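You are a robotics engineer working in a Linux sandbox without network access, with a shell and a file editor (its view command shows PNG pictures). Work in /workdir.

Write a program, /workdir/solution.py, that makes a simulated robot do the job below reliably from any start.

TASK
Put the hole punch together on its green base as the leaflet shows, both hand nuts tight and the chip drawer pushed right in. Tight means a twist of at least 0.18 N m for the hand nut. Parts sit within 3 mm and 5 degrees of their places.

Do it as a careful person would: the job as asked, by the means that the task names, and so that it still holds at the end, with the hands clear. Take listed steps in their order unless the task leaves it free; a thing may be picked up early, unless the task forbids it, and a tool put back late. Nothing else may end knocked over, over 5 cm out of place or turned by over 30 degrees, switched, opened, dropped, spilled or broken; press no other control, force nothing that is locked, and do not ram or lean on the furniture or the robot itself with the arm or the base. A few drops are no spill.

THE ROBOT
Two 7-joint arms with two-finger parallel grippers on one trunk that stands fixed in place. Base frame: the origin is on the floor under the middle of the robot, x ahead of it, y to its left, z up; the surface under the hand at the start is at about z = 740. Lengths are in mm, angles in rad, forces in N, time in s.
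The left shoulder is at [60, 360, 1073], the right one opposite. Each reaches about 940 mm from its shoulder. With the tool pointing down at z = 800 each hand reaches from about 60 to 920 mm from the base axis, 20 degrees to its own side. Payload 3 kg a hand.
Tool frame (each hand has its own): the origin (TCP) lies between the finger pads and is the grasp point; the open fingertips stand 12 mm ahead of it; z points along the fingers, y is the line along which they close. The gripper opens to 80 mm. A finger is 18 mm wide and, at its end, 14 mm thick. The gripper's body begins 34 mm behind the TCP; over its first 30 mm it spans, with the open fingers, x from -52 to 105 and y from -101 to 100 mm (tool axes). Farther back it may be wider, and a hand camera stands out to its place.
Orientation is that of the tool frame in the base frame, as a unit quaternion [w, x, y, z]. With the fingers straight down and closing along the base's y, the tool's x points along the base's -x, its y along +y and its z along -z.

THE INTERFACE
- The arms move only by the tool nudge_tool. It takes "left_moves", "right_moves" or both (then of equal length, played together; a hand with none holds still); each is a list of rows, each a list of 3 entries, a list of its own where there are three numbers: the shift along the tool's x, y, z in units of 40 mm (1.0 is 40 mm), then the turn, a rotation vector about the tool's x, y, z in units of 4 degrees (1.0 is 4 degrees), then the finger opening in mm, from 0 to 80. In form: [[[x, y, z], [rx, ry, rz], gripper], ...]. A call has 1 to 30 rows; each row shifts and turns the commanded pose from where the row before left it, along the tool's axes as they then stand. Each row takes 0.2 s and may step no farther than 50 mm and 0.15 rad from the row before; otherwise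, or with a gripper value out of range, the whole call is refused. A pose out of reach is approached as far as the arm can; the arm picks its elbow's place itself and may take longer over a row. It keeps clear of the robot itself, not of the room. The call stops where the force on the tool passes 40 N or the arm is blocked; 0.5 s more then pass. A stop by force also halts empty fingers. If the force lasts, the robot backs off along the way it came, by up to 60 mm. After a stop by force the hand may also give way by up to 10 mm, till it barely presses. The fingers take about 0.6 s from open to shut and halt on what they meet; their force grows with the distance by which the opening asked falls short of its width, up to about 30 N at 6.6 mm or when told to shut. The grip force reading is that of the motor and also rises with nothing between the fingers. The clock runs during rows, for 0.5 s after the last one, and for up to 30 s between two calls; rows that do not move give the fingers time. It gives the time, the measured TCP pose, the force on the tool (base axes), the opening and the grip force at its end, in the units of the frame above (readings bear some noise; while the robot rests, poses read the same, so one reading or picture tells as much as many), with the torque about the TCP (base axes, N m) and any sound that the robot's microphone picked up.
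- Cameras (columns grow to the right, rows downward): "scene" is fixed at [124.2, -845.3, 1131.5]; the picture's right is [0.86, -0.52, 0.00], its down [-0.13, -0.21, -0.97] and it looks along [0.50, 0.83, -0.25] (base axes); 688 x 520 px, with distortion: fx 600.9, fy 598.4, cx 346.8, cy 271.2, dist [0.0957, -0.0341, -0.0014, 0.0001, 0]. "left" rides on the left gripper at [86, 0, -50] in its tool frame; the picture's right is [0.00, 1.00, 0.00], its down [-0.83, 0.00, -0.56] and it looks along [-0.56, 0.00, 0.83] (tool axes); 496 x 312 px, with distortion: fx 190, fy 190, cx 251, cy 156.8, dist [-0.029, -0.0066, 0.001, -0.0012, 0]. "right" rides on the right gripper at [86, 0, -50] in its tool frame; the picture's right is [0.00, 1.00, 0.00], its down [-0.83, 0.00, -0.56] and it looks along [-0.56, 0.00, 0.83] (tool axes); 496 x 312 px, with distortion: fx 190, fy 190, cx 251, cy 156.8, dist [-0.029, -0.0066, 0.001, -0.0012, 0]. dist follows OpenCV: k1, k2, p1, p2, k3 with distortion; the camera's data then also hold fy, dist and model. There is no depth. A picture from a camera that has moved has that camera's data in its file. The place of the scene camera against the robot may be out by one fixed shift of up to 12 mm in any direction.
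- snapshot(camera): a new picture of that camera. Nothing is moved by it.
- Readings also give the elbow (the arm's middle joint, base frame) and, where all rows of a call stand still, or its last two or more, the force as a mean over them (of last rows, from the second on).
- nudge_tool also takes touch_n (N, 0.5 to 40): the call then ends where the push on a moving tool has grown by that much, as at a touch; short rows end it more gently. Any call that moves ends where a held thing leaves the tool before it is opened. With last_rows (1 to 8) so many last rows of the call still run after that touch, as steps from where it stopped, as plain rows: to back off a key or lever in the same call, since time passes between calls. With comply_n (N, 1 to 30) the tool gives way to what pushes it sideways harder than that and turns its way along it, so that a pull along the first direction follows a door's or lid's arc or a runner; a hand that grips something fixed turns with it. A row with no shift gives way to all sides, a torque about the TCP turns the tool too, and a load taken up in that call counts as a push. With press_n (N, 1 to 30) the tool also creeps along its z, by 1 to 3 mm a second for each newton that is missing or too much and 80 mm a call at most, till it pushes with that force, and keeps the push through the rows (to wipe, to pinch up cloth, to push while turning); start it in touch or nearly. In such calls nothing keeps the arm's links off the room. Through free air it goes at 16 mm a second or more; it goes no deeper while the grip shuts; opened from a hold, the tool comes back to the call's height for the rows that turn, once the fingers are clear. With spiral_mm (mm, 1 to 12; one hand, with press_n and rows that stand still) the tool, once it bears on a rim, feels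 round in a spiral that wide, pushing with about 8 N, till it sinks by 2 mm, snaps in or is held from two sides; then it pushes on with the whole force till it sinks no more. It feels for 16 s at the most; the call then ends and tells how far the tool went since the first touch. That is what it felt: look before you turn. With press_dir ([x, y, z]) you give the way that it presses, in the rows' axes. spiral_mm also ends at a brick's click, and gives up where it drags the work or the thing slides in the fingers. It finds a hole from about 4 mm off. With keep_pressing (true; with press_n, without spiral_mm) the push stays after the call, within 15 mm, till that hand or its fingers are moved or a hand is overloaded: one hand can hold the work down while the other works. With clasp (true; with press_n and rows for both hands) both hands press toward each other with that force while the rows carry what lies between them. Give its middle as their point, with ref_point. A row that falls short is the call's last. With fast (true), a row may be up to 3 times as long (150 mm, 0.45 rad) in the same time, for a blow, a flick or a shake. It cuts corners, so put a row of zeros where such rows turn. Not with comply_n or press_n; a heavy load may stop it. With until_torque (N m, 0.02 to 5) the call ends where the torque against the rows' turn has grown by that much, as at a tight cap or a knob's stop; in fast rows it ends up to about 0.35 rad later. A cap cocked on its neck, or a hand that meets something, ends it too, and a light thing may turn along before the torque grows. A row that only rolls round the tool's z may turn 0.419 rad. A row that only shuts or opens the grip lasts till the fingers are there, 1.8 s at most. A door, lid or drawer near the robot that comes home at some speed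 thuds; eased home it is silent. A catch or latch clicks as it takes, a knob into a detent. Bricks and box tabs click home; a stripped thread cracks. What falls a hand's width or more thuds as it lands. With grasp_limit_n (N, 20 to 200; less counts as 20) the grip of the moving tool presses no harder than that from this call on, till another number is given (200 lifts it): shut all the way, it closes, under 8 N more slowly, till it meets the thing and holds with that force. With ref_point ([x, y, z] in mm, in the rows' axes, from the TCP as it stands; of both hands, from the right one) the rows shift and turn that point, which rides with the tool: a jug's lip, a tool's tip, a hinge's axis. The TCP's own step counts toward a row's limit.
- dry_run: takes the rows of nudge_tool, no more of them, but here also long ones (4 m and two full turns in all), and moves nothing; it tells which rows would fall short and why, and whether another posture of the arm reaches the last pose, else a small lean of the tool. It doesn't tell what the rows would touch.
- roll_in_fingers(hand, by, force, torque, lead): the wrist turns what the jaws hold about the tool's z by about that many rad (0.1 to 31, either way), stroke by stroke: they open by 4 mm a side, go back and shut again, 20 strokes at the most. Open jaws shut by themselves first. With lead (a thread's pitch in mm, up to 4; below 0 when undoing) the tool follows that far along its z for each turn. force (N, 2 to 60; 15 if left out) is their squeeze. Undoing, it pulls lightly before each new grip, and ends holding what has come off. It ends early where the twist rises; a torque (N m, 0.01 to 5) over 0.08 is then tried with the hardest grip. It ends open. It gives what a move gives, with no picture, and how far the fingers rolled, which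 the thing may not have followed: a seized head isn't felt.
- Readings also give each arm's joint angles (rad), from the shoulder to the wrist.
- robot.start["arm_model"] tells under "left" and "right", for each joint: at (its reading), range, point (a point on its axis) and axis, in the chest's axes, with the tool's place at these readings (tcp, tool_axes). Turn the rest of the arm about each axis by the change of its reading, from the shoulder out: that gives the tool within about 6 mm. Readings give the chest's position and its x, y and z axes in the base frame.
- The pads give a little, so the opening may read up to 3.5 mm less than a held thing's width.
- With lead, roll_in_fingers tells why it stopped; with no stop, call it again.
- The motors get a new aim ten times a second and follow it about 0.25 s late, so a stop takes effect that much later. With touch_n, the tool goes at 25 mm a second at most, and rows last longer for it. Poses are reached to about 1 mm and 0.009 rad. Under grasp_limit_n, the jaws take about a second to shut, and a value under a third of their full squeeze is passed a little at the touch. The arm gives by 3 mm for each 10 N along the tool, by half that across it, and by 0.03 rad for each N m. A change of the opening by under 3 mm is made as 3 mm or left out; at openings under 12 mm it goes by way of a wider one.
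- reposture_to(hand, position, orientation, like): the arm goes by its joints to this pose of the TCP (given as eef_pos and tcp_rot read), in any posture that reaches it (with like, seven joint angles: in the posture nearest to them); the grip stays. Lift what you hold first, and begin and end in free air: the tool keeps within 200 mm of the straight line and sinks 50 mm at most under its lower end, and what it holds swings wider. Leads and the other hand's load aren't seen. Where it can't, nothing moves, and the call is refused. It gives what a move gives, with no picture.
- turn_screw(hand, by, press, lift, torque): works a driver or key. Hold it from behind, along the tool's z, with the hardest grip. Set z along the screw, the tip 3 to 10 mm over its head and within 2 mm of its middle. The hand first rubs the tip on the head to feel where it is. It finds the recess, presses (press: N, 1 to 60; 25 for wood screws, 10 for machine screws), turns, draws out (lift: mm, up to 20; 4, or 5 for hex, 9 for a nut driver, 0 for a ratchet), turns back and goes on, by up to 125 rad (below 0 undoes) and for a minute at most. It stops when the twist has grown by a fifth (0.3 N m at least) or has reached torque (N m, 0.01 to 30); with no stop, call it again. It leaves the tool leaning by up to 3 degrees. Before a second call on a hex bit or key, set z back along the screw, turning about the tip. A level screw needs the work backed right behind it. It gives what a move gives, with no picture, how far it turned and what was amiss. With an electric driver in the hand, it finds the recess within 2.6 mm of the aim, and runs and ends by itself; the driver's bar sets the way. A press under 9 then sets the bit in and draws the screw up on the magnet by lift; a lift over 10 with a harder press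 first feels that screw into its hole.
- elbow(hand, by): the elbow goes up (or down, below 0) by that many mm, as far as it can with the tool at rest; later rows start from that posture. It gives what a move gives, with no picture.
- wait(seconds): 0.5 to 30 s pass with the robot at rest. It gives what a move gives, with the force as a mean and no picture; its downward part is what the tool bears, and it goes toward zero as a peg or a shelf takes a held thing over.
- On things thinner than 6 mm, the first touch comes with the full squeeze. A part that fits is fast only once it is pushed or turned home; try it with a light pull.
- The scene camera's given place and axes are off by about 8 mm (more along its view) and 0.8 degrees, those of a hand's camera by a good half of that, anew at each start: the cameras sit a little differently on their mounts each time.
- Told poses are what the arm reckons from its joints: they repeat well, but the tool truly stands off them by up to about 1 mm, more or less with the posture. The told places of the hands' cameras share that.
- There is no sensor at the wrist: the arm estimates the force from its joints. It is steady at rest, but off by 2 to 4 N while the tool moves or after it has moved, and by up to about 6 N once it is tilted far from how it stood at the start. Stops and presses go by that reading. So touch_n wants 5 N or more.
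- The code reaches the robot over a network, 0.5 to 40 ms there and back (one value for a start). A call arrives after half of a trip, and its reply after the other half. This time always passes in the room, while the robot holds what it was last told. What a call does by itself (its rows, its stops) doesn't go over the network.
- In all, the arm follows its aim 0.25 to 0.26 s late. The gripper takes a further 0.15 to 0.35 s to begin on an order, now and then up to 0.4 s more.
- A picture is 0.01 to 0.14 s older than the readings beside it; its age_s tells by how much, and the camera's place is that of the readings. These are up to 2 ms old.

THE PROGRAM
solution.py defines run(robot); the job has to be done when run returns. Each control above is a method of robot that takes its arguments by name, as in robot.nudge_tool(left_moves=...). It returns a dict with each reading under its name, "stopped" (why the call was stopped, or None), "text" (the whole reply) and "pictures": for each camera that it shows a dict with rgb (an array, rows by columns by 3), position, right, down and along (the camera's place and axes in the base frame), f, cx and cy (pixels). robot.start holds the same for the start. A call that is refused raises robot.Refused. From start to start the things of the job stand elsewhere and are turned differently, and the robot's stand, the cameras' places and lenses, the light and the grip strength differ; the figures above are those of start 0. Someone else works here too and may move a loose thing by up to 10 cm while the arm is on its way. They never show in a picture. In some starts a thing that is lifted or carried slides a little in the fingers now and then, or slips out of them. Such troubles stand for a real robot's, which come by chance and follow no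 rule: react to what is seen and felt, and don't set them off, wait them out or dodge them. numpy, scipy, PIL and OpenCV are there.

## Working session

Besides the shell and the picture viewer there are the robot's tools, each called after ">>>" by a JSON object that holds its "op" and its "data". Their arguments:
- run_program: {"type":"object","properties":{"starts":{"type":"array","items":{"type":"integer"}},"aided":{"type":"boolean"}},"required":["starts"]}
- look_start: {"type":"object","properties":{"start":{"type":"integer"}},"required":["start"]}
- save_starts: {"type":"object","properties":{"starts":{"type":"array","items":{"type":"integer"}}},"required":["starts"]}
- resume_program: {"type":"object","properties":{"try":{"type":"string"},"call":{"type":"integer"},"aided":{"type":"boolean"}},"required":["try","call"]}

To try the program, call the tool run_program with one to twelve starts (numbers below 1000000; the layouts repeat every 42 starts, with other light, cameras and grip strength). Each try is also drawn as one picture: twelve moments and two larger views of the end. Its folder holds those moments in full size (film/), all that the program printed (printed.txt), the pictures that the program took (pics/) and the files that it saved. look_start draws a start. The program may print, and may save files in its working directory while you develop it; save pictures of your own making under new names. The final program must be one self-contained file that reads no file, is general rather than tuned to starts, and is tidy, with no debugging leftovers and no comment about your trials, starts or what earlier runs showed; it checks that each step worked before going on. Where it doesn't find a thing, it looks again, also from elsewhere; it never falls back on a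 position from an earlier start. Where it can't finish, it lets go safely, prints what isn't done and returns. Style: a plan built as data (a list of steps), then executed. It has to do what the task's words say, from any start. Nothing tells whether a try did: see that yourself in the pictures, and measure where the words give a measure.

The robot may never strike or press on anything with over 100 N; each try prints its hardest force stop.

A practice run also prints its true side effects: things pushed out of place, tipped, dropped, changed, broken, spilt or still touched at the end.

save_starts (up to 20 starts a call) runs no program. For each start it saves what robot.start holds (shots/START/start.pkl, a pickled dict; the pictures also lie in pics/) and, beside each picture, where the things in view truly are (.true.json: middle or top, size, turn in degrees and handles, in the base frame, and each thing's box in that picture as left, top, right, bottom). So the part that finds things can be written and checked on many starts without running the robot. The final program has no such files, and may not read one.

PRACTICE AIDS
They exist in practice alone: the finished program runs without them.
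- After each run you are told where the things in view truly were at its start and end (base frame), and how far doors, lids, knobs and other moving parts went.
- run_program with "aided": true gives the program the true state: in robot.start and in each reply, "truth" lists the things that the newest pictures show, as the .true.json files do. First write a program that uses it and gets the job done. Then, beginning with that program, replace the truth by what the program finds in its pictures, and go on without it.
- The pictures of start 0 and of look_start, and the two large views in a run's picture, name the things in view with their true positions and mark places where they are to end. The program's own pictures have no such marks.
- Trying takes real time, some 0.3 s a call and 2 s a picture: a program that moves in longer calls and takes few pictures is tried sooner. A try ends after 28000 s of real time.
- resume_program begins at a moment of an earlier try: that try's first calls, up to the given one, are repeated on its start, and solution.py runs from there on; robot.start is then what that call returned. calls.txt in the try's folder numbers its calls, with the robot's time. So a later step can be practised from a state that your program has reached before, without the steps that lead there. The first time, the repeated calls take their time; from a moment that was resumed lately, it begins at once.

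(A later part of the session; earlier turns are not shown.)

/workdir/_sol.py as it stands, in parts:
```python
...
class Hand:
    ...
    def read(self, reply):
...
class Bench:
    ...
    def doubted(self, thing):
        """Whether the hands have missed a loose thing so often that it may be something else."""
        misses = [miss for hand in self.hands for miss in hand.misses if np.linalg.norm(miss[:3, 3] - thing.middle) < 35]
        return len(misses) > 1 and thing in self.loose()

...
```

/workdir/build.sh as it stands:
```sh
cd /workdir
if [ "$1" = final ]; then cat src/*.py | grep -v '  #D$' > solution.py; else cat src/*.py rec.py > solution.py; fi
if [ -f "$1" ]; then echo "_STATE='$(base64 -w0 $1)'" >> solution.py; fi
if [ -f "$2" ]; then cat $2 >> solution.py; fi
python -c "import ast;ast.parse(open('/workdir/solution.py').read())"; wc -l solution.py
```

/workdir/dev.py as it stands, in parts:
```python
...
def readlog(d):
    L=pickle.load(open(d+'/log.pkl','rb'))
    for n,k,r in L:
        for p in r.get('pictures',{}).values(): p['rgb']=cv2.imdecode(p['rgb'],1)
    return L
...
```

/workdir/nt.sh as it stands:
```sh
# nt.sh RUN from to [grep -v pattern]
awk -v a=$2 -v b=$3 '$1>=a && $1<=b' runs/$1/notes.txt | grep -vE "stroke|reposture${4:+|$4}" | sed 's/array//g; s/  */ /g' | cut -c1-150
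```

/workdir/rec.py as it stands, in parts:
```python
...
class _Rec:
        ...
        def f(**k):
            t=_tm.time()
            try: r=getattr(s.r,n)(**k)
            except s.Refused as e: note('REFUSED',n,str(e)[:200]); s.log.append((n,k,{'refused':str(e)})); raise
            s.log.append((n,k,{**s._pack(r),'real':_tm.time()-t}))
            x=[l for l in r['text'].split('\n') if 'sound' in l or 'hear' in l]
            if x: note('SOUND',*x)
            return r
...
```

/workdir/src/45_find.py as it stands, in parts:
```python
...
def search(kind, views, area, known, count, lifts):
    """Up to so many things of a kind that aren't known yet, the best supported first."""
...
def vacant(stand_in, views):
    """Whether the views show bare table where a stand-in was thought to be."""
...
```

>>> {"op": "resume_program", "data": {"try": "048_start180", "call": 148, "aided": true}}

```text
start 180: the program ran to its end; ended at 1188 s after 382 calls; force stops 0; side effects: none; picture: runs/049_start180/film.png
truly, at the start (base frame, mm): die plate middle [734.0, 186.0, 751.0], turned 6.0 degrees; guide block middle [792.0, 278.0, 782.0], turned 167.0 degrees; brass spacer middle [591.0, -268.0, 758.0], turned -86.0 degrees; brass spacer middle [635.0, -265.0, 758.0], turned -86.0 degrees; return spring middle [781.0, -192.0, 753.0], turned 88.0 degrees; punch pin middle [620.0, 90.0, 745.0], turned -31.0 degrees; return spring middle [521.0, -139.0, 753.0], turned 29.0 degrees; punch pin middle [671.0, 131.0, 745.0], turned 66.0 degrees; return spring middle [831.0, -138.0, 753.0], turned 93.0 degrees; punch pin middle [588.0, 0.0, 745.0], turned -16.0 degrees; return spring middle [735.0, 29.0, 753.0], turned -15.0 degrees; punch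 pin middle [558.0, -66.0, 745.0], turned -6.0 degrees; press bar middle [814.0, 12.0, 759.0], turned -87.0 degrees; chip drawer middle [646.0, -401.0, 748.0], turned 76.0 degrees; hand nut middle [719.0, -261.0, 756.0], turned 41.0 degrees; hand nut middle [874.0, -297.0, 748.0], turned 101.0 degrees
truly, at the end (base frame, mm): die plate middle [680.0, 0.0, 771.0], turned -90.0 degrees; guide block middle [680.0, 0.0, 814.0], turned -90.0 degrees; brass spacer middle [692.0, 78.0, 776.0], turned -116.0 degrees; return spring middle [671.0, 17.0, 806.0], turned 98.0 degrees; return spring middle [670.0, 48.0, 806.0], turned 115.0 degrees; return spring middle [670.0, -47.0, 806.0], turned -56.0 degrees; punch pin middle [670.0, 48.0, 803.0], turned -14.0 degrees; return spring middle [670.0, -16.0, 806.0], turned 3.0 degrees; press bar middle [677.0, 0.0, 847.0], turned -90.0 degrees; chip drawer middle [658.0, -1.0, 750.0], turned -90.0 degrees; hand nut middle [692.0, -78.0, 805.0], turned 54.0 degrees; hand nut middle [692.0, 78.0, 805.0], turned -149.0 degrees; brass letter middle [585.0, 455.0, 760.0], turned -88.0 degrees; brass letter middle [585.0, 395.0, 760.0], turned -90.0 degrees; brass letter middle [638.0, 455.0, 760.0], turned -87.0 degrees; brass letter middle [638.0, 395.0, 760.0], turned 2.0 degrees
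```

```bash
cd /workdir && sh nt.sh 049_start180 0 60 "off|correction" | head -30; sh nt.sh 049_start180 0 999 | grep -E "LOST|SOUND|UNFIN|END|get rid|look_"; sh build.sh
```

```text
0 STEP set the guide block on the spacers
0 MOVE guide block lift left [848.4 304.8 779. ] -> [505.1 175.2 740. ] w 8 20.0 20.0 cost 6 0 0
2 refit guide block 0.26 [848.7 305.8 778.7] [ 0.4 1. -0.3] tilt 14
4 at grip [ 0.4 0.5 -0.9] 
5 width 7.8 [ 0.5 -1.9 1.8]
11 refit guide block 0.25 [506.1 173.9 775.1] [ 0.7 -0.4 -1.3] tilt 0
11 TRUE [505.0, 174.0, 775.0] est [506.1 173.9 775.1] yaw -150.0 tilt 0
11 MOVE guide block fit left [506.1 173.9 775.1] -> [680.1 0.1 779. ] w 44 56.0 56.0 cost 0 0 0
13 refit guide block 0.30 [505.7 174.1 774.9] [-0.4 0.2 -0.2] tilt 0
15 at grip [0. 0. 0.6] 
16 width 43.8 [-0.1 0.6 1.5]
19 in hand 0.53 [0.2 0. 0.1] [-0.4 0.6 -0. ]
21 in hand 0.52 [0.2 0.1 0.1] [-0.4 0.6 -0.1]
22 TRUE [681.0, 0.0, 849.0] est [680.4 0.3 848.8] yaw -90.0 tilt 1
23 insert 34.3 of 35.0 [ 0.1 -0.1 -34.3] [ 0.4 0.7 -3.8] 
26 sits guide block 0.34 [679.6 -0.2 813.7] [-0.5 -0.3 -0.3] tilt 1
26 TRUE [679.0, 0.0, 814.0] est [680.1 0.1 814. ] yaw -90.0 tilt 2
26 STEP start a hand nut on each stud
26 MOVE hand nut fit right [ 718.8 -261. 755.9] -> [692.1 -77.9 804. ] w 30 42.0 42.0 cost 0 0 0
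29 refit hand nut 0.29 [ 719. -261.2 756. ] [ 0.2 -0.2 0.1] tilt 0
31 at grip [-0. -0.6 -0.2] 
32 width 28.8 [0.1 0.6 1.8]
35 in hand 0.34 [-0. 0.3 -0. ] [-0.9 -0. 0.6]
35 TRUE [692.0, -77.0, 822.0] est [692.4 -77.2 822.2] yaw 70.0 tilt 0
36 insert 9.7 of 10.0 [ 0. -0.6 -9.7] [-0.7 0.5 1.9] the force on the tool changed by as much as was asked; the 
39 sits hand nut 0.35 [691.9 -78.1 812.4] [-0.2 -0.2 0.4] tilt 1
39 TRUE [692.0, -78.0, 812.0] est [692.1 -77.9 812. ] yaw 69.0 tilt 0
39 MOVE hand nut fit right [ 874.5 -296.2 748. ] -> [692.1 78.1 804. ] w 30 42.0 42.0 cost 1 0 0
43 refit hand nut 0.20 [ 874.7 -297. 748. ] [ 0.2 -0.8 0. ] tilt 0
45 at grip [-0.1 0.2 0.4] 
381 END real 823 s, in calls 776 s
2095 solution.py
```

>>> {"op": "run_program", "data": {"starts": [185,186,187,188,189,190,191,192,221,256]}}

```text
start 185: the program ran to its end; ended at 1103 s after 490 calls; force stops 0; side effects: none; picture: runs/050_start185/film.png
truly, at the start (base frame, mm): die plate middle [573.0, 261.0, 751.0], turned -15.0 degrees; guide block middle [681.0, 317.0, 781.0], turned 163.0 degrees; brass spacer middle [564.0, -161.0, 758.0], turned -90.0 degrees; brass spacer middle [608.0, -161.0, 758.0], turned -90.0 degrees; return spring middle [571.0, 155.0, 753.0], turned 40.0 degrees; punch pin middle [505.0, 91.0, 745.0], turned 161.0 degrees; return spring middle [435.0, 96.0, 753.0], turned 89.0 degrees; punch pin middle [704.0, -151.0, 751.0], turned 100.0 degrees; return spring middle [556.0, 44.0, 753.0], turned -18.0 degrees; punch pin middle [826.0, -207.0, 745.0], turned -36.0 degrees; return spring middle [508.0, -176.0, 753.0], turned 132.0 degrees; punch pin middle [410.0, -31.0, 745.0], turned 177.0 degrees; press bar middle [730.0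, 121.0, 759.0], turned -77.0 degrees; chip drawer middle [642.0, -329.0, 748.0], turned 91.0 degrees; hand nut middle [652.0, -161.0, 756.0], turned -90.0 degrees; hand nut middle [716.0, 11.0, 748.0], turned 104.0 degrees
truly, at the end (base frame, mm): die plate middle [630.0, 100.0, 771.0], turned -90.0 degrees; guide block middle [630.0, 100.0, 814.0], turned -90.0 degrees; return spring middle [620.0, 148.0, 806.0], turned -54.0 degrees; punch pin middle [620.0, 116.0, 803.0], turned 117.0 degrees; return spring middle [620.0, 116.0, 806.0], turned 107.0 degrees; punch pin middle [620.0, 147.0, 803.0], turned 15.0 degrees; return spring middle [620.0, 84.0, 806.0], turned -51.0 degrees; punch pin middle [620.0, 52.0, 803.0], turned 120.0 degrees; return spring middle [621.0, 52.0, 806.0], turned 10.0 degrees; punch pin middle [620.0, 84.0, 803.0], turned -16.0 degrees; press bar middle [627.0, 100.0, 847.0], turned -90.0 degrees; chip drawer middle [608.0, 99.0, 750.0], turned -90.0 degrees; hand nut middle [642.0, 178.0, 805.0], turned -69.0 degrees; hand nut middle [642.0, 22.0, 805.0], turned -15.0 degrees; brass letter middle [588.0, 495.0, 760.0], turned 2.0 degrees; type galley middle [615.0, 525.0, 744.0], turned -90.0 degrees

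start 186: the program ran to its end; ended at 1719 s after 689 calls; force stops 0; side effects: none; picture: runs/050_start186/film.png
truly, at the start (base frame, mm): die plate middle [558.0, 222.0, 751.0], turned -1.0 degrees; guide block middle [560.0, 298.0, 783.0], turned -1.0 degrees; brass spacer middle [465.0, -233.0, 758.0], turned -94.0 degrees; brass spacer middle [509.0, -235.0, 758.0], turned -94.0 degrees; return spring middle [700.0, -147.0, 753.0], turned -171.0 degrees; punch pin middle [618.0, -181.0, 753.0], turned 146.0 degrees; return spring middle [684.0, -31.0, 753.0], turned -10.0 degrees; punch pin middle [632.0, -82.0, 745.0], turned -63.0 degrees; return spring middle [460.0, -169.0, 761.0], turned -150.0 degrees; punch pin middle [759.0, -341.0, 745.0], turned 76.0 degrees; return spring middle [541.0, -72.0, 753.0], turned -125.0 degrees; punch pin middle [489.0, -280.0, 749.0], turned 172.0 degrees; press bar middle [675.0, 60.0, 759.0], turned -75.0 degrees; chip drawer middle [580.0, -328.0, 748.0], turned 0.0 degrees; hand nut middle [553.0, -238.0, 756.0], turned -94.0 degrees; hand nut middle [749.0, -238.0, 748.0], turned 152.0 degrees
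truly, at the end (base frame, mm): die plate middle [581.0, 50.0, 771.0], turned -90.0 degrees; guide block middle [580.0, 50.0, 814.0], turned -90.0 degrees; brass spacer middle [592.0, -28.0, 776.0], turned 24.0 degrees; return spring middle [570.0, 65.0, 806.0], turned 101.0 degrees; punch pin middle [570.0, 66.0, 803.0], turned -90.0 degrees; return spring middle [570.0, 34.0, 806.0], turned 33.0 degrees; punch pin middle [570.0, 2.0, 803.0], turned 135.0 degrees; return spring middle [570.0, 2.0, 806.0], turned -146.0 degrees; punch pin middle [570.0, 33.0, 803.0], turned 30.0 degrees; return spring middle [570.0, 98.0, 806.0], turned -10.0 degrees; punch pin middle [571.0, 97.0, 803.0], turned 75.0 degrees; press bar middle [577.0, 50.0, 847.0], turned -90.0 degrees; chip drawer middle [558.0, 49.0, 750.0], turned -90.0 degrees; hand nut middle [592.0, 128.0, 805.0], turned -142.0 degrees; hand nut middle [592.0, -28.0, 805.0], turned 125.0 degrees; brass letter middle [485.0, 445.0, 760.0], turned -90.0 degrees

start 187: the program ran to its end; ended at 1276 s after 580 calls; force stops 0; side effects: none; picture: runs/050_start187/film.png
truly, at the start (base frame, mm): die plate middle [697.0, 234.0, 751.0], turned -5.0 degrees; guide block middle [693.0, 318.0, 783.0], turned 159.0 degrees; brass spacer middle [629.0, -223.0, 758.0], turned -89.0 degrees; brass spacer middle [673.0, -223.0, 758.0], turned -89.0 degrees; return spring middle [536.0, -94.0, 753.0], turned 148.0 degrees; punch pin middle [803.0, -2.0, 745.0], turned 95.0 degrees; return spring middle [811.0, -287.0, 753.0], turned -62.0 degrees; punch pin middle [782.0, -69.0, 745.0], turned 153.0 degrees; return spring middle [643.0, -70.0, 753.0], turned -78.0 degrees; punch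 pin middle [495.0, -14.0, 745.0], turned 6.0 degrees; return spring middle [584.0, 143.0, 753.0], turned -40.0 degrees; punch pin middle [582.0, 21.0, 745.0], turned -177.0 degrees; press bar middle [777.0, 112.0, 759.0], turned -106.0 degrees; chip drawer middle [512.0, -402.0, 748.0], turned -19.0 degrees; hand nut middle [657.0, -295.0, 748.0], turned -61.0 degrees; hand nut middle [862.0, -255.0, 748.0], turned -169.0 degrees
truly, at the end (base frame, mm): die plate middle [680.0, 49.0, 771.0], turned -90.0 degrees; guide block middle [680.0, 50.0, 814.0], turned -90.0 degrees; return spring middle [670.0, 2.0, 806.0], turned 173.0 degrees; punch pin middle [670.0, 66.0, 803.0], turned -178.0 degrees; return spring middle [670.0, 34.0, 806.0], turned -67.0 degrees; punch pin middle [670.0, 34.0, 803.0], turned 30.0 degrees; return spring middle [670.0, 97.0, 806.0], turned -35.0 degrees; punch pin middle [670.0, 97.0, 803.0], turned 88.0 degrees; return spring middle [670.0, 66.0, 806.0], turned 8.0 degrees; punch pin middle [670.0, 1.0, 803.0], turned 135.0 degrees; press bar middle [676.0, 49.0, 847.0], turned -90.0 degrees; chip drawer middle [658.0, 51.0, 750.0], turned -90.0 degrees; hand nut middle [692.0, -28.0, 805.0], turned -107.0 degrees; hand nut middle [692.0, 128.0, 805.0], turned -137.0 degrees; brass letter middle [585.0, 505.0, 760.0], turned -88.0 degrees; brass letter middle [585.0, 445.0, 760.0], turned -90.0 degrees

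start 188: the program ran to its end; ended at 1223 s after 543 calls; force stops 0; side effects: none; picture: runs/050_start188/film.png
truly, at the start (base frame, mm): die plate middle [592.0, 303.0, 751.0], turned -12.0 degrees; guide block middle [681.0, 406.0, 781.0], turned -172.0 degrees; brass spacer middle [560.0, -119.0, 758.0], turned -98.0 degrees; brass spacer middle [604.0, -124.0, 758.0], turned -98.0 degrees; return spring middle [475.0, -182.0, 753.0], turned 175.0 degrees; punch pin middle [656.0, 230.0, 745.0], turned 83.0 degrees; return spring middle [586.0, 46.0, 753.0], turned -169.0 degrees; punch pin middle [731.0, 297.0, 745.0], turned -28.0 degrees; return spring middle [784.0, -218.0, 753.0], turned -116.0 degrees; punch pin middle [578.0, 136.0, 745.0], turned -120.0 degrees; return spring middle [606.0, 209.0, 753.0], turned 63.0 degrees; punch pin middle [736.0, 187.0, 745.0], turned 168.0 degrees; press bar middle [791.0, 116.0, 759.0], turned -91.0 degrees; chip drawer middle [730.0, -326.0, 748.0], turned -3.0 degrees; hand nut middle [648.0, -130.0, 756.0], turned -98.0 degrees; hand nut middle [782.0, -26.0, 748.0], turned -44.0 degrees
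truly, at the end (base frame, mm): die plate middle [680.0, 100.0, 771.0], turned -90.0 degrees; guide block middle [681.0, 100.0, 814.0], turned -90.0 degrees; return spring middle [670.0, 148.0, 806.0], turned -19.0 degrees; punch pin middle [671.0, 84.0, 803.0], turned 26.0 degrees; return spring middle [671.0, 84.0, 806.0], turned -97.0 degrees; punch pin middle [670.0, 53.0, 803.0], turned 151.0 degrees; return spring middle [670.0, 52.0, 806.0], turned -56.0 degrees; punch pin middle [671.0, 148.0, 803.0], turned 72.0 degrees; return spring middle [671.0, 117.0, 806.0], turned 95.0 degrees; punch pin middle [671.0, 117.0, 803.0], turned 150.0 degrees; press bar middle [677.0, 100.0, 847.0], turned -90.0 degrees; chip drawer middle [658.0, 100.0, 750.0], turned -90.0 degrees; hand nut middle [692.0, 22.0, 805.0], turned -100.0 degrees; hand nut middle [692.0, 178.0, 805.0], turned 86.0 degrees; brass letter middle [585.0, 495.0, 760.0], turned -90.0 degrees; brass letter middle [585.0, 555.0, 760.0], turned -88.0 degrees

start 189: the program ran to its end; ended at 1022 s after 488 calls; force stops 0; side effects: none; picture: runs/050_start189/film.png
truly, at the start (base frame, mm): die plate middle [562.0, 144.0, 751.0], turned -5.0 degrees; guide block middle [559.0, 239.0, 783.0], turned -165.0 degrees; brass spacer middle [514.0, -311.0, 758.0], turned -90.0 degrees; brass spacer middle [558.0, -311.0, 758.0], turned -90.0 degrees; return spring middle [435.0, -128.0, 753.0], turned 118.0 degrees; punch pin middle [729.0, -330.0, 745.0], turned -148.0 degrees; return spring middle [434.0, -179.0, 753.0], turned -112.0 degrees; punch pin middle [765.0, -392.0, 745.0], turned -136.0 degrees; return spring middle [687.0, 43.0, 753.0], turned -7.0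 degrees; punch pin middle [429.0, -284.0, 745.0], turned 31.0 degrees; return spring middle [575.0, -165.0, 753.0], turned -143.0 degrees; punch pin middle [372.0, -195.0, 745.0], turned 34.0 degrees; press bar middle [456.0, -54.0, 759.0], turned 153.0 degrees; chip drawer middle [638.0, -519.0, 748.0], turned -46.0 degrees; hand nut middle [661.0, -322.0, 756.0], turned 47.0 degrees; hand nut middle [704.0, -259.0, 748.0], turned 17.0 degrees
truly, at the end (base frame, mm): die plate middle [580.0, -50.0, 771.0], turned -90.0 degrees; guide block middle [580.0, -50.0, 814.0], turned -90.0 degrees; brass spacer middle [592.0, 28.0, 776.0], turned -51.0 degrees; return spring middle [570.0, -99.0, 806.0], turned 146.0 degrees; punch pin middle [570.0, -67.0, 803.0], turned -1.0 degrees; return spring middle [570.0, -2.0, 806.0], turned -38.0 degrees; punch pin middle [571.0, -3.0, 803.0], turned -15.0 degrees; return spring middle [571.0, -35.0, 806.0], turned 22.0 degrees; punch pin middle [571.0, -35.0, 803.0], turned 165.0 degrees; return spring middle [571.0, -67.0, 806.0], turned -55.0 degrees; punch pin middle [570.0, -98.0, 803.0], turned -165.0 degrees; press bar middle [577.0, -50.0, 847.0], turned -90.0 degrees; chip drawer middle [558.0, -50.0, 750.0], turned -90.0 degrees; hand nut middle [592.0, -128.0, 805.0], turned 59.0 degrees; hand nut middle [592.0, 28.0, 805.0], turned -12.0 degrees; brass letter middle [485.0, 405.0, 760.0], turned -88.0 degrees

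start 190: the program ran to its end; ended at 1104 s after 498 calls; force stops 0; side effects: none; picture: runs/050_start190/film.png
truly, at the start (base frame, mm): die plate middle [475.0, 265.0, 751.0], turned -23.0 degrees; guide block middle [677.0, 370.0, 775.0], turned -170.0 degrees; brass spacer middle [514.0, -161.0, 758.0], turned -90.0 degrees; brass spacer middle [558.0, -161.0, 758.0], turned -90.0 degrees; return spring middle [724.0, -368.0, 753.0], turned 169.0 degrees; punch pin middle [498.0, -262.0, 745.0], turned 173.0 degrees; return spring middle [346.0, 32.0, 753.0], turned 63.0 degrees; punch pin middle [715.0, -76.0, 745.0], turned 81.0 degrees; return spring middle [369.0, -195.0, 753.0], turned 140.0 degrees; punch pin middle [648.0, 199.0, 745.0], turned -28.0 degrees; return spring middle [414.0, -151.0, 753.0], turned 38.0 degrees; punch pin middle [448.0, 51.0, 745.0], turned -30.0 degrees; press bar middle [671.0, 59.0, 759.0], turned -92.0 degrees; chip drawer middle [610.0, -268.0, 748.0], turned 171.0 degrees; hand nut middle [602.0, -161.0, 756.0], turned -90.0 degrees; hand nut middle [725.0, -187.0, 748.0], turned -38.0 degrees
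truly, at the end (base frame, mm): die plate middle [580.0, 100.0, 771.0], turned -90.0 degrees; guide block middle [580.0, 100.0, 814.0], turned -90.0 degrees; brass spacer middle [592.0, 178.0, 776.0], turned -112.0 degrees; return spring middle [570.0, 84.0, 806.0], turned 111.0 degrees; punch pin middle [571.0, 52.0, 803.0], turned 169.0 degrees; return spring middle [570.0, 116.0, 806.0], turned -160.0 degrees; punch pin middle [570.0, 148.0, 803.0], turned 90.0 degrees; return spring middle [570.0, 147.0, 806.0], turned -37.0 degrees; punch pin middle [570.0, 115.0, 803.0], turned -179.0 degrees; return spring middle [570.0, 52.0, 806.0], turned -95.0 degrees; punch pin middle [570.0, 84.0, 803.0], turned 45.0 degrees; press bar middle [577.0, 100.0, 847.0], turned -90.0 degrees; chip drawer middle [558.0, 99.0, 750.0], turned -90.0 degrees; hand nut middle [592.0, 178.0, 805.0], turned -114.0 degrees; hand nut middle [592.0, 22.0, 805.0], turned -55.0 degrees; brass letter middle [485.0, 495.0, 760.0], turned -90.0 degrees

start 191: the program ran to its end; ended at 1763 s after 724 calls; force stops 0; side effects: none; picture: runs/050_start191/film.png
truly, at the start (base frame, mm): die plate middle [517.0, 213.0, 751.0], turned -13.0 degrees; guide block middle [579.0, 376.0, 775.0], turned 180.0 degrees; brass spacer middle [425.0, -197.0, 758.0], turned -98.0 degrees; brass spacer middle [469.0, -202.0, 758.0], turned -98.0 degrees; return spring middle [492.0, 141.0, 753.0], turned -178.0 degrees; punch pin middle [499.0, 0.0, 745.0], turned -87.0 degrees; return spring middle [647.0, 74.0, 753.0], turned -67.0 degrees; punch pin middle [425.0, 98.0, 745.0], turned -161.0 degrees; return spring middle [558.0, -153.0, 761.0], turned 77.0 degrees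; punch pin middle [392.0, 19.0, 745.0], turned -125.0 degrees; return spring middle [493.0, -38.0, 753.0], turned -104.0 degrees; punch pin middle [491.0, -71.0, 745.0], turned -78.0 degrees; press bar middle [652.0, -20.0, 759.0], turned 89.0 degrees; chip drawer middle [554.0, -319.0, 748.0], turned -165.0 degrees; hand nut middle [513.0, -208.0, 756.0], turned -98.0 degrees; hand nut middle [703.0, -282.0, 748.0], turned 4.0 degrees
truly, at the end (base frame, mm): die plate middle [580.0, 50.0, 771.0], turned -90.0 degrees; guide block middle [580.0, 50.0, 814.0], turned -90.0 degrees; brass spacer middle [592.0, 127.0, 776.0], turned -161.0 degrees; return spring middle [569.0, 98.0, 806.0], turned 142.0 degrees; punch pin middle [570.0, 2.0, 803.0], turned -179.0 degrees; return spring middle [570.0, 2.0, 806.0], turned -9.0 degrees; punch pin middle [570.0, 98.0, 803.0], turned -16.0 degrees; return spring middle [570.0, 35.0, 806.0], turned 96.0 degrees; punch pin middle [570.0, 34.0, 803.0], turned -15.0 degrees; return spring middle [570.0, 65.0, 806.0], turned -112.0 degrees; punch pin middle [570.0, 66.0, 803.0], turned -45.0 degrees; press bar middle [576.0, 50.0, 847.0], turned -90.0 degrees; chip drawer middle [558.0, 49.0, 750.0], turned -90.0 degrees; hand nut middle [592.0, 128.0, 805.0], turned -157.0 degrees; hand nut middle [592.0, -28.0, 805.0], turned 20.0 degrees; brass letter middle [485.0, 445.0, 760.0], turned -90.0 degrees

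start 192: the program ran to its end; ended at 1221 s after 559 calls; force stops 0; side effects: none; picture: runs/050_start192/film.png
truly, at the start (base frame, mm): die plate middle [572.0, 326.0, 751.0], turned -5.0 degrees; guide block middle [616.0, 434.0, 782.0], turned 23.0 degrees; brass spacer middle [514.0, -111.0, 758.0], turned -90.0 degrees; brass spacer middle [558.0, -111.0, 758.0], turned -90.0 degrees; return spring middle [379.0, 59.0, 753.0], turned 57.0 degrees; punch pin middle [630.0, 24.0, 745.0], turned -75.0 degrees; return spring middle [793.0, -254.0, 753.0], turned -12.0 degrees; punch pin middle [660.0, 91.0, 745.0], turned -155.0 degrees; return spring middle [685.0, 98.0, 753.0], turned 171.0 degrees; punch pin middle [548.0, 262.0, 764.0], turned 131.0 degrees; return spring middle [727.0, 123.0, 753.0], turned 103.0 degrees; punch pin middle [341.0, -11.0, 745.0], turned 76.0 degrees; press bar middle [453.0, 172.0, 759.0], turned 94.0 degrees; chip drawer middle [449.0, -226.0, 748.0], turned 23.0 degrees; hand nut middle [566.0, -167.0, 748.0], turned -97.0 degrees; hand nut middle [746.0, 61.0, 748.0], turned -122.0 degrees
truly, at the end (base frame, mm): die plate middle [580.0, 150.0, 771.0], turned -90.0 degrees; guide block middle [580.0, 150.0, 814.0], turned -90.0 degrees; brass spacer middle [592.0, 228.0, 776.0], turned 98.0 degrees; return spring middle [570.0, 101.0, 806.0], turned 10.0 degrees; punch pin middle [570.0, 133.0, 803.0], turned -150.0 degrees; return spring middle [570.0, 198.0, 806.0], turned 95.0 degrees; punch pin middle [571.0, 101.0, 803.0], turned -75.0 degrees; return spring middle [571.0, 133.0, 806.0], turned 84.0 degrees; punch pin middle [570.0, 198.0, 803.0], turned 170.0 degrees; return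 spring middle [570.0, 166.0, 806.0], turned 110.0 degrees; punch pin middle [570.0, 166.0, 803.0], turned 179.0 degrees; press bar middle [577.0, 150.0, 847.0], turned -90.0 degrees; chip drawer middle [558.0, 150.0, 750.0], turned -90.0 degrees; hand nut middle [592.0, 72.0, 805.0], turned 138.0 degrees; hand nut middle [592.0, 228.0, 805.0], turned -99.0 degrees; brass letter middle [592.0, 545.0, 760.0], turned -85.0 degrees

start 221: the program ran to its end; ended at 1330 s after 582 calls; force stops 0; side effects: none; picture: runs/050_start221/film.png
truly, at the start (base frame, mm): die plate middle [624.0, 197.0, 751.0], turned 10.0 degrees; guide block middle [720.0, 312.0, 780.0], turned 21.0 degrees; brass spacer middle [564.0, -211.0, 758.0], turned -90.0 degrees; brass spacer middle [608.0, -211.0, 758.0], turned -90.0 degrees; return spring middle [761.0, -229.0, 753.0], turned -64.0 degrees; punch pin middle [671.0, -278.0, 745.0], turned 159.0 degrees; return spring middle [403.0, -193.0, 753.0], turned 96.0 degrees; punch pin middle [748.0, 74.0, 745.0], turned 52.0 degrees; return spring middle [749.0, -157.0, 753.0], turned 48.0 degrees; punch pin middle [731.0, -13.0, 745.0], turned -41.0 degrees; return spring middle [430.0, -95.0, 753.0], turned -101.0 degrees; punch pin middle [758.0, -89.0, 745.0], turned -132.0 degrees; press bar middle [482.0, 54.0, 759.0], turned -43.0 degrees; chip drawer middle [787.0, -349.0, 748.0], turned 37.0 degrees; hand nut middle [652.0, -211.0, 756.0], turned -90.0 degrees; hand nut middle [807.0, -234.0, 748.0], turned -6.0 degrees
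truly, at the end (base frame, mm): die plate middle [630.0, 50.0, 771.0], turned -90.0 degrees; guide block middle [630.0, 50.0, 814.0], turned -90.0 degrees; return spring middle [620.0, 67.0, 806.0], turned 159.0 degrees; punch pin middle [620.0, 3.0, 803.0], turned -163.0 degrees; return spring middle [621.0, 98.0, 806.0], turned -113.0 degrees; punch pin middle [620.0, 34.0, 803.0], turned 10.0 degrees; return spring middle [621.0, 34.0, 806.0], turned 72.0 degrees; punch pin middle [620.0, 67.0, 803.0], turned -146.0 degrees; return spring middle [620.0, 2.0, 806.0], turned -74.0 degrees; punch pin middle [620.0, 98.0, 803.0], turned 45.0 degrees; press bar middle [627.0, 50.0, 847.0], turned -90.0 degrees; chip drawer middle [608.0, 50.0, 750.0], turned -90.0 degrees; hand nut middle [642.0, 128.0, 805.0], turned 121.0 degrees; hand nut middle [642.0, -28.0, 805.0], turned 143.0 degrees; brass letter middle [535.0, 445.0, 760.0], turned -90.0 degrees; brass letter middle [588.0, 445.0, 760.0], turned 2.0 degrees

start 256: the program ran to its end; ended at 1038 s after 470 calls; force stops 0; side effects: none; picture: runs/050_start256/film.png
truly, at the start (base frame, mm): die plate middle [747.0, 98.0, 751.0], turned 1.0 degrees; guide block middle [753.0, 232.0, 780.0], turned -156.0 degrees; brass spacer middle [664.0, -311.0, 758.0], turned -90.0 degrees; brass spacer middle [708.0, -311.0, 758.0], turned -90.0 degrees; return spring middle [650.0, -34.0, 753.0], turned 56.0 degrees; punch pin middle [513.0, -263.0, 745.0], turned -57.0 degrees; return spring middle [788.0, -363.0, 753.0], turned 97.0 degrees; punch pin middle [486.0, -158.0, 745.0], turned -103.0 degrees; return spring middle [597.0, -31.0, 753.0], turned 115.0 degrees; punch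 pin middle [870.0, -366.0, 745.0], turned -154.0 degrees; return spring middle [610.0, -260.0, 753.0], turned 10.0 degrees; punch pin middle [681.0, 44.0, 764.0], turned 173.0 degrees; press bar middle [828.0, -113.0, 759.0], turned 57.0 degrees; chip drawer middle [664.0, -445.0, 748.0], turned -112.0 degrees; hand nut middle [752.0, -311.0, 756.0], turned -90.0 degrees; hand nut middle [876.0, -268.0, 748.0], turned 43.0 degrees
truly, at the end (base frame, mm): die plate middle [730.0, -50.0, 771.0], turned -90.0 degrees; guide block middle [730.0, -50.0, 814.0], turned -90.0 degrees; return spring middle [720.0, -67.0, 806.0], turned 10.0 degrees; punch pin middle [719.0, -2.0, 803.0], turned -14.0 degrees; return spring middle [721.0, -34.0, 806.0], turned 21.0 degrees; punch pin middle [721.0, -34.0, 803.0], turned 165.0 degrees; return spring middle [720.0, -98.0, 806.0], turned 163.0 degrees; punch pin middle [720.0, -98.0, 803.0], turned -177.0 degrees; return spring middle [720.0, -2.0, 806.0], turned -63.0 degrees; punch pin middle [720.0, -66.0, 803.0], turned 91.0 degrees; press bar middle [727.0, -50.0, 847.0], turned -90.0 degrees; chip drawer middle [708.0, -51.0, 750.0], turned -90.0 degrees; hand nut middle [742.0, -128.0, 805.0], turned -116.0 degrees; hand nut middle [742.0, 28.0, 805.0], turned 63.0 degrees; brass letter middle [635.0, 405.0, 760.0], turned -88.0 degrees; brass letter middle [635.0, 345.0, 760.0], turned -90.0 degrees
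```

```bash
cd /workdir && for d in runs/050_*; do echo "$d: $(cat $d/printed.txt | head -2) $(grep -E 'LOST|SOUND|UNFIN|get rid|look_for|REFUSED|travel' $d/notes.txt | sed 's/  */ /g' | cut -c1-48 | tr '\n' '|')"; done; python - <<'E'
import dev
L=dev.readlog('runs/048_start174')
for i,(n,k,r) in enumerate(L):
    s=r.get('stopped') or ''
    if s and 'changed by as much' not in s and 'twist' not in s: print(i,n,s[:200])
E
```

```text
runs/050_start185:  490 travel True [ 377.1 479.5 1078.7] [ 380. 480|
runs/050_start186:  82 LOST spacer [ 497.6 -139.8 833.9] 0.0 stopped|82 travel False stopped in row 5 (right hand): t|98 travel True [ 382.1 481.4 1078.3] [ 380. 480.|110 travel True [ 379.9 -478. 1082.4] [ 380. -48|132 travel True [ 382.6 481.5 1080.4] [ 380. 480|144 travel True [ 378. -478.4 1081.5] [ 380. -48|182 travel True [ 376.9 -478.1 1081. ] [ 380. -4|222 LOST guide block [562.2 276.5 847.7] 0.0 sto|222 travel False stopped in row 4 (left hand): t|434 travel True [ 377.3 -478.7 1081.6] [ 380. -4|517 get rid|584 look_for pin|681 travel True [ 377.3 -478.4 1080.7] [ 380. -4|
runs/050_start187:  20 travel True [ 378.1 -478. 1078.1] [ 380. -480|260 travel True [694.5 -30.3 844.9] [692.5 -28.1|399 get rid|551 get rid|
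runs/050_start188:  144 travel True [786.4 -23.2 803.6] [782.8 -25.9|434 SOUND heard: thud|434 LOST pin [563.9 147. 879.1] 0.0 stopped in r|434 travel False stopped in row 5 (right hand): |512 get rid|
runs/050_start189:  119 travel True [413.6 77. 773.7] [410.7 75.4 77|488 travel True [ 379.5 -482.1 1077.4] [ 380. -4|
runs/050_start190:  108 travel True [ 377.5 481.3 1078.7] [ 380. 480|335 travel True [ 410.8 -152. 808.3] [ 413.9 -15|349 travel True [ 382.7 -481.2 1080.3] [ 380. -4|
runs/050_start191:  145 travel True [ 376.6 -479.1 1079.6] [ 380. -4|465 travel True [ 381.9 -478. 1082.7] [ 380. -48|522 travel True [447.2 80.2 794.7] [444.8 81.7 7|541 LOST pin [436.8 74.4 800.8] 0.0 stopped in r|552 travel True [ 382.8 481.3 1079.6] [ 380. 480|626 look_for pin|
runs/050_start192:  97 LOST spacer [ 514.2 -111.9 807.5] 0.0 stopped|115 LOST spacer [520.9 -29.5 834.9] 0.0 stopped |115 travel False stopped in row 11 (left hand): |125 travel True [512.7 -47.6 800.7] [515.1 -47.3|151 travel True [ 377.8 -478.3 1081.9] [ 380. -4|192 LOST hand nut [589.1 50.1 839. ] 0.0 stopped|192 travel False stopped in row 17 (right hand):|484 get rid|
runs/050_start221:  58 travel True [ 383. 481.3 1080.6] [ 380. 480. |156 travel True [ 809.8 -237.1 800.2] [ 807.4 -2|340 travel True [ 377.3 -477.9 1080.5] [ 380. -4|349 travel True [ 762.7 -232.6 805.7] [ 761.2 -2|470 travel True [ 382.9 -480.9 1080.3] [ 380. -4|
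runs/050_start256:  
104 nudge_tool stopped in row 1 (left hand): the force on the tool passed its limit at 40 N (the readings are from after the stop); the commanded pose is now the measured one
139 nudge_tool stopped in row 10 (left hand): the held thing left the tool; the commanded pose is now the measured one
160 nudge_tool stopped in row 1 (right hand): it sank and bears again, or is held from two sides; the commanded pose is now the measured one
471 nudge_tool stopped in row 1 (right hand): it sank and bears again, or is held from two sides; the commanded pose is now the measured one
```

View /workdir/runs/050_start256/film.png

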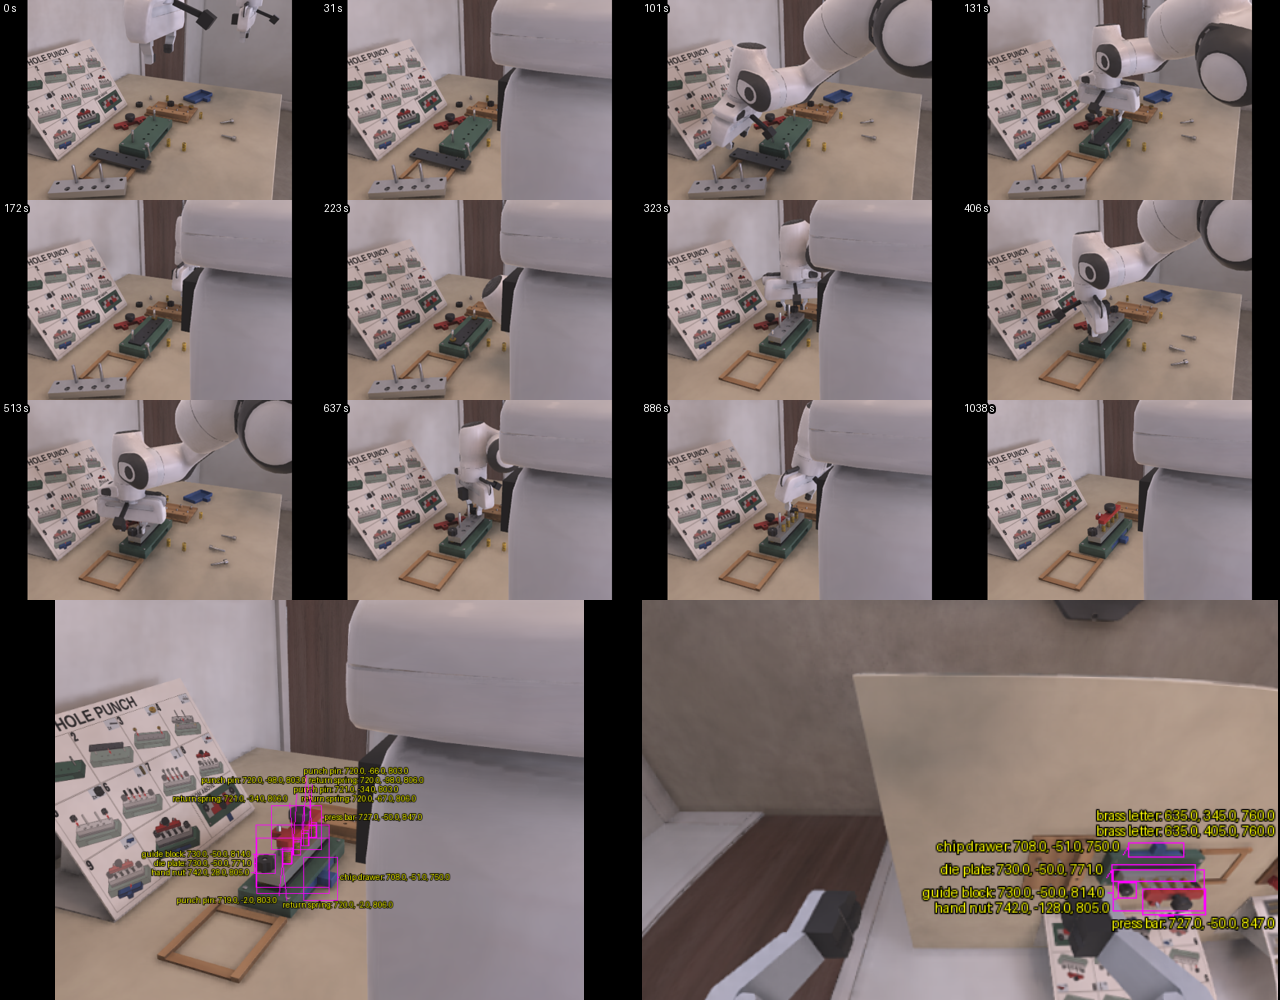

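```bash
cd /workdir && export OMP_NUM_THREADS=1 OPENBLAS_NUM_THREADS=1 && sh nt.sh 048_start174 92 118; python - <<'E'
import dev
L=dev.readlog('runs/048_start174')
for i in range(99,108):
    n,k,r=L[i]
    if n!='snapshot': print(i,{a:(b if a[-5:]!='moves' else [[[round(x,2) for x in row[0]],[round(x,2) for x in row[1]],row[2]] for row in b[:3]]) for a,b in k.items()},r['left_eef_pos'],r['left_wrist_force'],r['left_width'])
E
echo; sh nt.sh 050_start187 535 580; echo; sh nt.sh 050_start188 498 543; sed -n 45,94p src/35_hand.py
```

```text
92 width 47.8 [0.3 0.9 0.2]
98 refit pin 0.27 [426.9 53.5 745.3] [-3. 3.2 -1. ] tilt 84
98 MOVE pin lift left [642.8 -46.5 745.3] -> [380.2 -25.6 742.7] w 9 21.0 21.0 cost 3 0 0
100 travel True [647.3 -25.8 803.2] [644.4 -27.5 804.3]
101 refit pin 0.20 [643.3 -47.1 745.3] [ 0.5 -0.6 0. ] tilt 84
103 at grip [-0.3 0.3 0.1] 
104 width 7.9 [ 0.6 -0.1 0.5]
111 refit pin 0.41 [378.4 -48.3 745.3] [-1.1 2.2 0. ] tilt 84
111 MOVE pin lift right [ 511.1 -159.4 753.3] -> [376.4 87.2 742.7] w 14 26.0 26.0 cost 4 3 0
116 refit pin 0.50 [ 511.3 -159. 753.3] [ 0.2 0.4 -0.1] tilt 84
118 at grip [0.6 0.1 0.4] 
99 {'right_moves': [[[0.0, 0.0, 0.0], [0.0, -0.0, 0.0], 62.0], [[0.0, 0.0, 0.0], [-0.0, 0.0, -0.0], 62.0], [[-0.31, -0.67, -0.4], [-0.0, -0.0, -0.42], 62.0]]} [380.1, 479.8, 1080.4] [-0.4, 0.2, -0.6] 55.8
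100 {'left_moves': [[[0.0, 0.0, 0.0], [-0.0, -0.0, 0.0], 21.0], [[0.0, 0.0, 0.0], [0.0, 0.0, -0.0], 21.0], [[-0.35, -0.67, 0.36], [-0.0, -0.0, 0.06], 21.0]]} [647.3, -25.6, 803.3] [1.1, -0.8, 0.8] 20.8
102 {'left_moves': [[[0.06, -0.06, 0.42], [0.0, 0.09, -0.15], 21.0], [[0.0, 0.0, 0.0], [-0.0, -0.0, 0.0], 21.0]]} [644.9, -28.4, 786.8] [0.3, -0.4, 1.2] 20.8
103 {'left_moves': [[[0.01, 0.01, 0.06], [0.03, -0.06, -0.01], 21.0], [[0.0, 0.0, 0.17], [-0.0, -0.0, 0.0], 21.0], [[0.0, 0.0, 0.17], [-0.0, -0.0, 0.0], 21.0]], 'touch_n': 8.0} [644.3, -27.6, 762.5] [1.2, 0.3, 1.4] 20.8
104 {'left_moves': [[[0.0, 0.0, 0.0], [-0.0, -0.0, -0.0], 0.0]]} [644.4, -27.7, 762.7] [0.6, -0.1, 0.5] 7.9
105 {'left_moves': [[[0.0, 0.0, -0.35], [0.0, -0.0, 0.0], 0.0], [[0.0, 0.0, -0.35], [0.0, 0.0, 0.0], 0.0], [[0.0, 0.0, -0.35], [0.0, 0.0, 0.0], 0.0]]} [644.3, -27.8, 804.6] [0.0, 0.6, -0.5] 7.9
106 {'left_moves': [[[0.0, 0.0, -0.5], [0.0, -0.0, 0.0], 0.0], [[0.0, 0.0, -0.5], [-0.0, 0.0, 0.0], 0.0], [[0.0, 0.0, 0.0], [-0.0, 0.0, -0.0], 0.0]]} [380.0, -68.3, 844.1] [2.2, -0.3, 0.9] 7.9
107 {'left_moves': [[[0.0, 0.0, 0.5], [0.0, 0.0, 0.0], 0.0], [[0.0, 0.0, 0.5], [0.0, 0.0, 0.0], 0.0], [[0.0, 0.0, 0.5], [0.0, 0.0, 0.0], 0.0]]} [380.3, -68.5, 784.1] [0.2, -0.2, 1.3] 7.9

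535 insert 25.0 of 25.0 [ -0.6 -0.2 -25. ] [-0.3 -0.8 -0.6] 
538 sits press bar 0.34 [677. 49.9 845.9] [-0.3 0.1 -1.1] tilt 1
538 STEP start the chip drawer in its slot
538 MOVE chip drawer fit right [ 512.2 -402.2 748. ] -> [628.5 49.9 742.1] w 24 36.0 36.0 cost 0 0 1
543 refit chip drawer 0.42 [ 512.7 -401.4 748. ] [ 0.5 0.8 -0. ] tilt 0
545 at grip [ 0. -0.3 -0.2] 
546 width 23.4 [-0.3 1.2 2.8]
548 off [-2.7 -0.4 -0.3] 0.5
549 off [0.6 0.4 0.7] 0.3
550 insert 4.3 of 44.0 [ 4.3 -0.1 -1.4] [-0.3 1.2 -0.1] the force on the tool changed by as much as was asked; the 
551 get rid
558 refit chip drawer 0.34 [505.6 -0.4 748. ] [-0.2 -0.6 -0.4] tilt 0
558 MOVE chip drawer fit left [505.6 -0.4 748. ] -> [628.5 49.9 742.1] w 24 36.0 36.0 cost 0 0 1
562 refit chip drawer 0.36 [505.1 -0.4 747.9] [-0.5 -0.1 -0.1] tilt 0
564 at grip [0.3 0.5 0.9] 
565 width 23.4 [ 0.7 -1.2 1. ]
568 off [-1.1 0.5 0.2] 0.3
569 off [1.4 0.3 0.1] 0.3
570 off [-0.9 -0.2 -0.4] 0.3
571 insert 44.3 of 44.0 [44.3 0.8 -0.2] [ 0.6 -2.3 1. ] 
574 sits chip drawer 0.40 [628.2 50.6 749.7] [-0.8 0.8 -0.4] tilt 3
574 STEP push the chip drawer right in
574 push 0.03593238519950996
576 pushed 0.07481370012929488 [-11.6 -0.4 -0.5] 
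579 drawer 0.554059886830884 [ 0.2 0.7 -0.2]
580 END real 1150 s, in calls 886 s

500 sits chip drawer 0.00 [628.9 99.8 750.2] [-0. 0. 0.1] tilt 0
500 stuck chip drawer 0.00 [628.9 99.8 750.1] tilt 0
500 found chip drawer 1 (0, 8) (([ 740., -381., 748.]), 0.57)
500 MOVE chip drawer fit right [ 740. -381. 748.] -> [628.4 99.8 742.1] w 24 36.0 36.0 cost 0 0 0
502 refit chip drawer 0.45 [ 739.7 -380.4 747.9] [-0.2 0.6 -0.1] tilt 0
504 at grip [ 0.2 0. -0.7] 
505 width 23.5 [-1.1 -0.2 2.4]
507 off [ 1. -0.5 -1.6] 0.5
508 off [-1. -0.3 -0.3] 0.5
509 off [ 0.8 0.8 -0.2] 0.3
510 off [0.5 0.1 0.5] 0.4
511 insert 10.3 of 44.0 [10.3 0. 0.1] [ 1.2 -2.3 -0.3] the force on the tool changed by as much as was asked; the 
512 get rid
519 refit chip drawer 0.33 [480.2 49.3 747.9] [-0.9 -0. -0.4] tilt 0
519 MOVE chip drawer fit left [480.2 49.3 747.9] -> [628.4 99.8 742.1] w 24 36.0 36.0 cost 0 0 1
524 refit chip drawer 0.37 [480.4 48.9 748. ] [ 0.2 -0.4 0. ] tilt 0
526 at grip [0.1 0.2 0.7] 
527 width 23.5 [1.2 0.7 0. ]
530 off [-1. 1.4 -0.2] 0.4
531 off [ 0.3 0.2 -0.6] 0.2
532 insert 43.6 of 44.0 [43.6 0.9 -0.7] [ 0.5 1.2 -2.6] 
535 sits chip drawer 0.38 [626.8 100.2 750.4] [-2.1 0.5 0.3] tilt 3
535 STEP push the chip drawer right in
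535 push 0.030716680066207997
537 pushed 0.12797260697171445 [-0.2 0.4 -0.7] stopped in row 12 (left hand):
540 drawer 0.5651915916503245 [-0.6 0.2 -0.1]
543 END real 1022 s, in calls 791 s
            self.load = None

    def follow(self, path, openings=None, **options):
        """Runs through these poses; tells whether nothing stopped the hand."""
        legs = zip([self.pose, *path], path, openings or itertools.repeat(self.opening))
        rows = [row for start, end, opening in legs for row in rows_for(inverse(start) @ end, opening)]
        for first in range(0, len(rows), 30):
            self.read(self.robot.nudge_tool(**{self.side + "_moves": rows[first:first + 30]}, **options))
            if self.stopped:
                return False
        return True

    def slide(self, target, stride=40.0, **options):
        return self.follow(interpolate(self.pose, target, stride), **options)

    def ease(self, target):
        """A small correction, made by way of a little hop because the joints stick."""
        self.follow([shift(z=4) @ target, target, target])

    def feel_in(self, inward):
        """Presses gently that way and circles until the load sinks into its hole."""
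        self.follow([self.pose], press_n=7, spiral_mm=3, press_dir=(inward @ self.pose[:3, :3]).tolist())

    def twist(self, degrees, torque, pitch):
        """Turns what lies between the fingers down its thread; tells whether it took that torque."""
        self.read(self.robot.roll_in_fingers(hand=self.side, by=np.radians(degrees).item(), force=40, torque=torque, lead=pitch))
        return "torque asked for" in self.stopped

    def roll_to(self, pose):
        """Opens, and only then rolls to the heading of that pose."""
        self.follow([self.pose, self.pose @ spin(Z, wrapped(heading(self.pose) - heading(pose)))])

    def rise(self, height):
        return self.slide(shift(z=height) @ self.pose, 15)

    def grip(self, opening):
        self.opening = opening
        self.follow([self.pose])

    def reposture(self, target, joints):
        x, y, z, w = Rotation.from_matrix(target[:3, :3]).as_quat()
        try:
            self.read(self.robot.reposture_to(hand=self.side, position=target[:3, 3].tolist(),
                                              orientation=[w, x, y, z], like=joints.tolist()))
        except self.robot.Refused:
            return False
        return not self.stopped

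    def look(self):
        return View(self.robot.snapshot(camera=self.side)["pictures"][self.side], self)
```

```bash
cd /workdir && cat > t29.py <<'E'
import re,glob,collections,numpy as np
st=collections.defaultdict(list)
for d in sorted(glob.glob('runs/04[0-9]_start*')+glob.glob('runs/05[0-9]_start*')):
    try: lines=open(d+'/notes.txt').read().split('\n')
    except: continue
    cur=None
    for k,l in enumerate(lines):
        m=re.match(r'(\d+) +MOVE (.*?) (fit|lift|drag) (\w+) ',l)
        if m: cur=m[2]; side=m[4]; mv=l; grip=None
        if 'at grip' in l: grip=re.search(r'\[(.*?)\]',l)[1]
        if '  off' in l: off=l
        m=re.search(r'insert (\S+) of (\S+) \[(.*?)\]',l)
        if m:
            gone,depth=float(m[1]),float(m[2]); f=re.search(r'feel (\S+)',lines[k+1])
            ok=(float(f[1]) if f else gone)>depth-3.5
            st[cur].append((ok,bool(f)))
            if cur=='chip drawer' and not ok: print(d[5:],side,'grip',grip,'|',off.split('off')[1],'|',m[0])
for k,v in st.items(): v=np.array(v); print(k,len(v),'ok %.2f'%v[:,0].mean(),'felt %.2f'%v[:,1].mean())
E
python t29.py
```

```text
040_start184 right grip -0.3  0.4 -0.7 |  [-0.5  0.6 -0.3] 0.1 | insert 3.7 of 44.0 [ 3.7 -0.7 -2.2]
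046_start168 right grip -0.1  0.4  0.  |  [0.  0.1 0.4] 0.2 | insert 4.5 of 44.0 [ 4.5 -0.4 -1.3]
050_start187 right grip  0.  -0.3 -0.2 |  [0.6 0.4 0.7] 0.3 | insert 4.3 of 44.0 [ 4.3 -0.1 -1.4]
050_start188 right grip  0.2  0.  -0.7 |  [0.5 0.1 0.5] 0.4 | insert 10.3 of 44.0 [10.3  0.   0.1]
die plate 40 ok 1.00 felt 0.00
spacer 81 ok 0.99 felt 0.01
guide block 40 ok 0.97 felt 0.00
hand nut 93 ok 0.99 felt 0.09
spring 167 ok 0.98 felt 0.05
pin 169 ok 0.95 felt 0.08
press bar 44 ok 0.89 felt 0.00
chip drawer 43 ok 0.91 felt 0.00
```

```bash
cd /workdir && rm -rf src_bak14 && cp -r src src_bak14 && sh build.sh
```

```text
2095 solution.py
```

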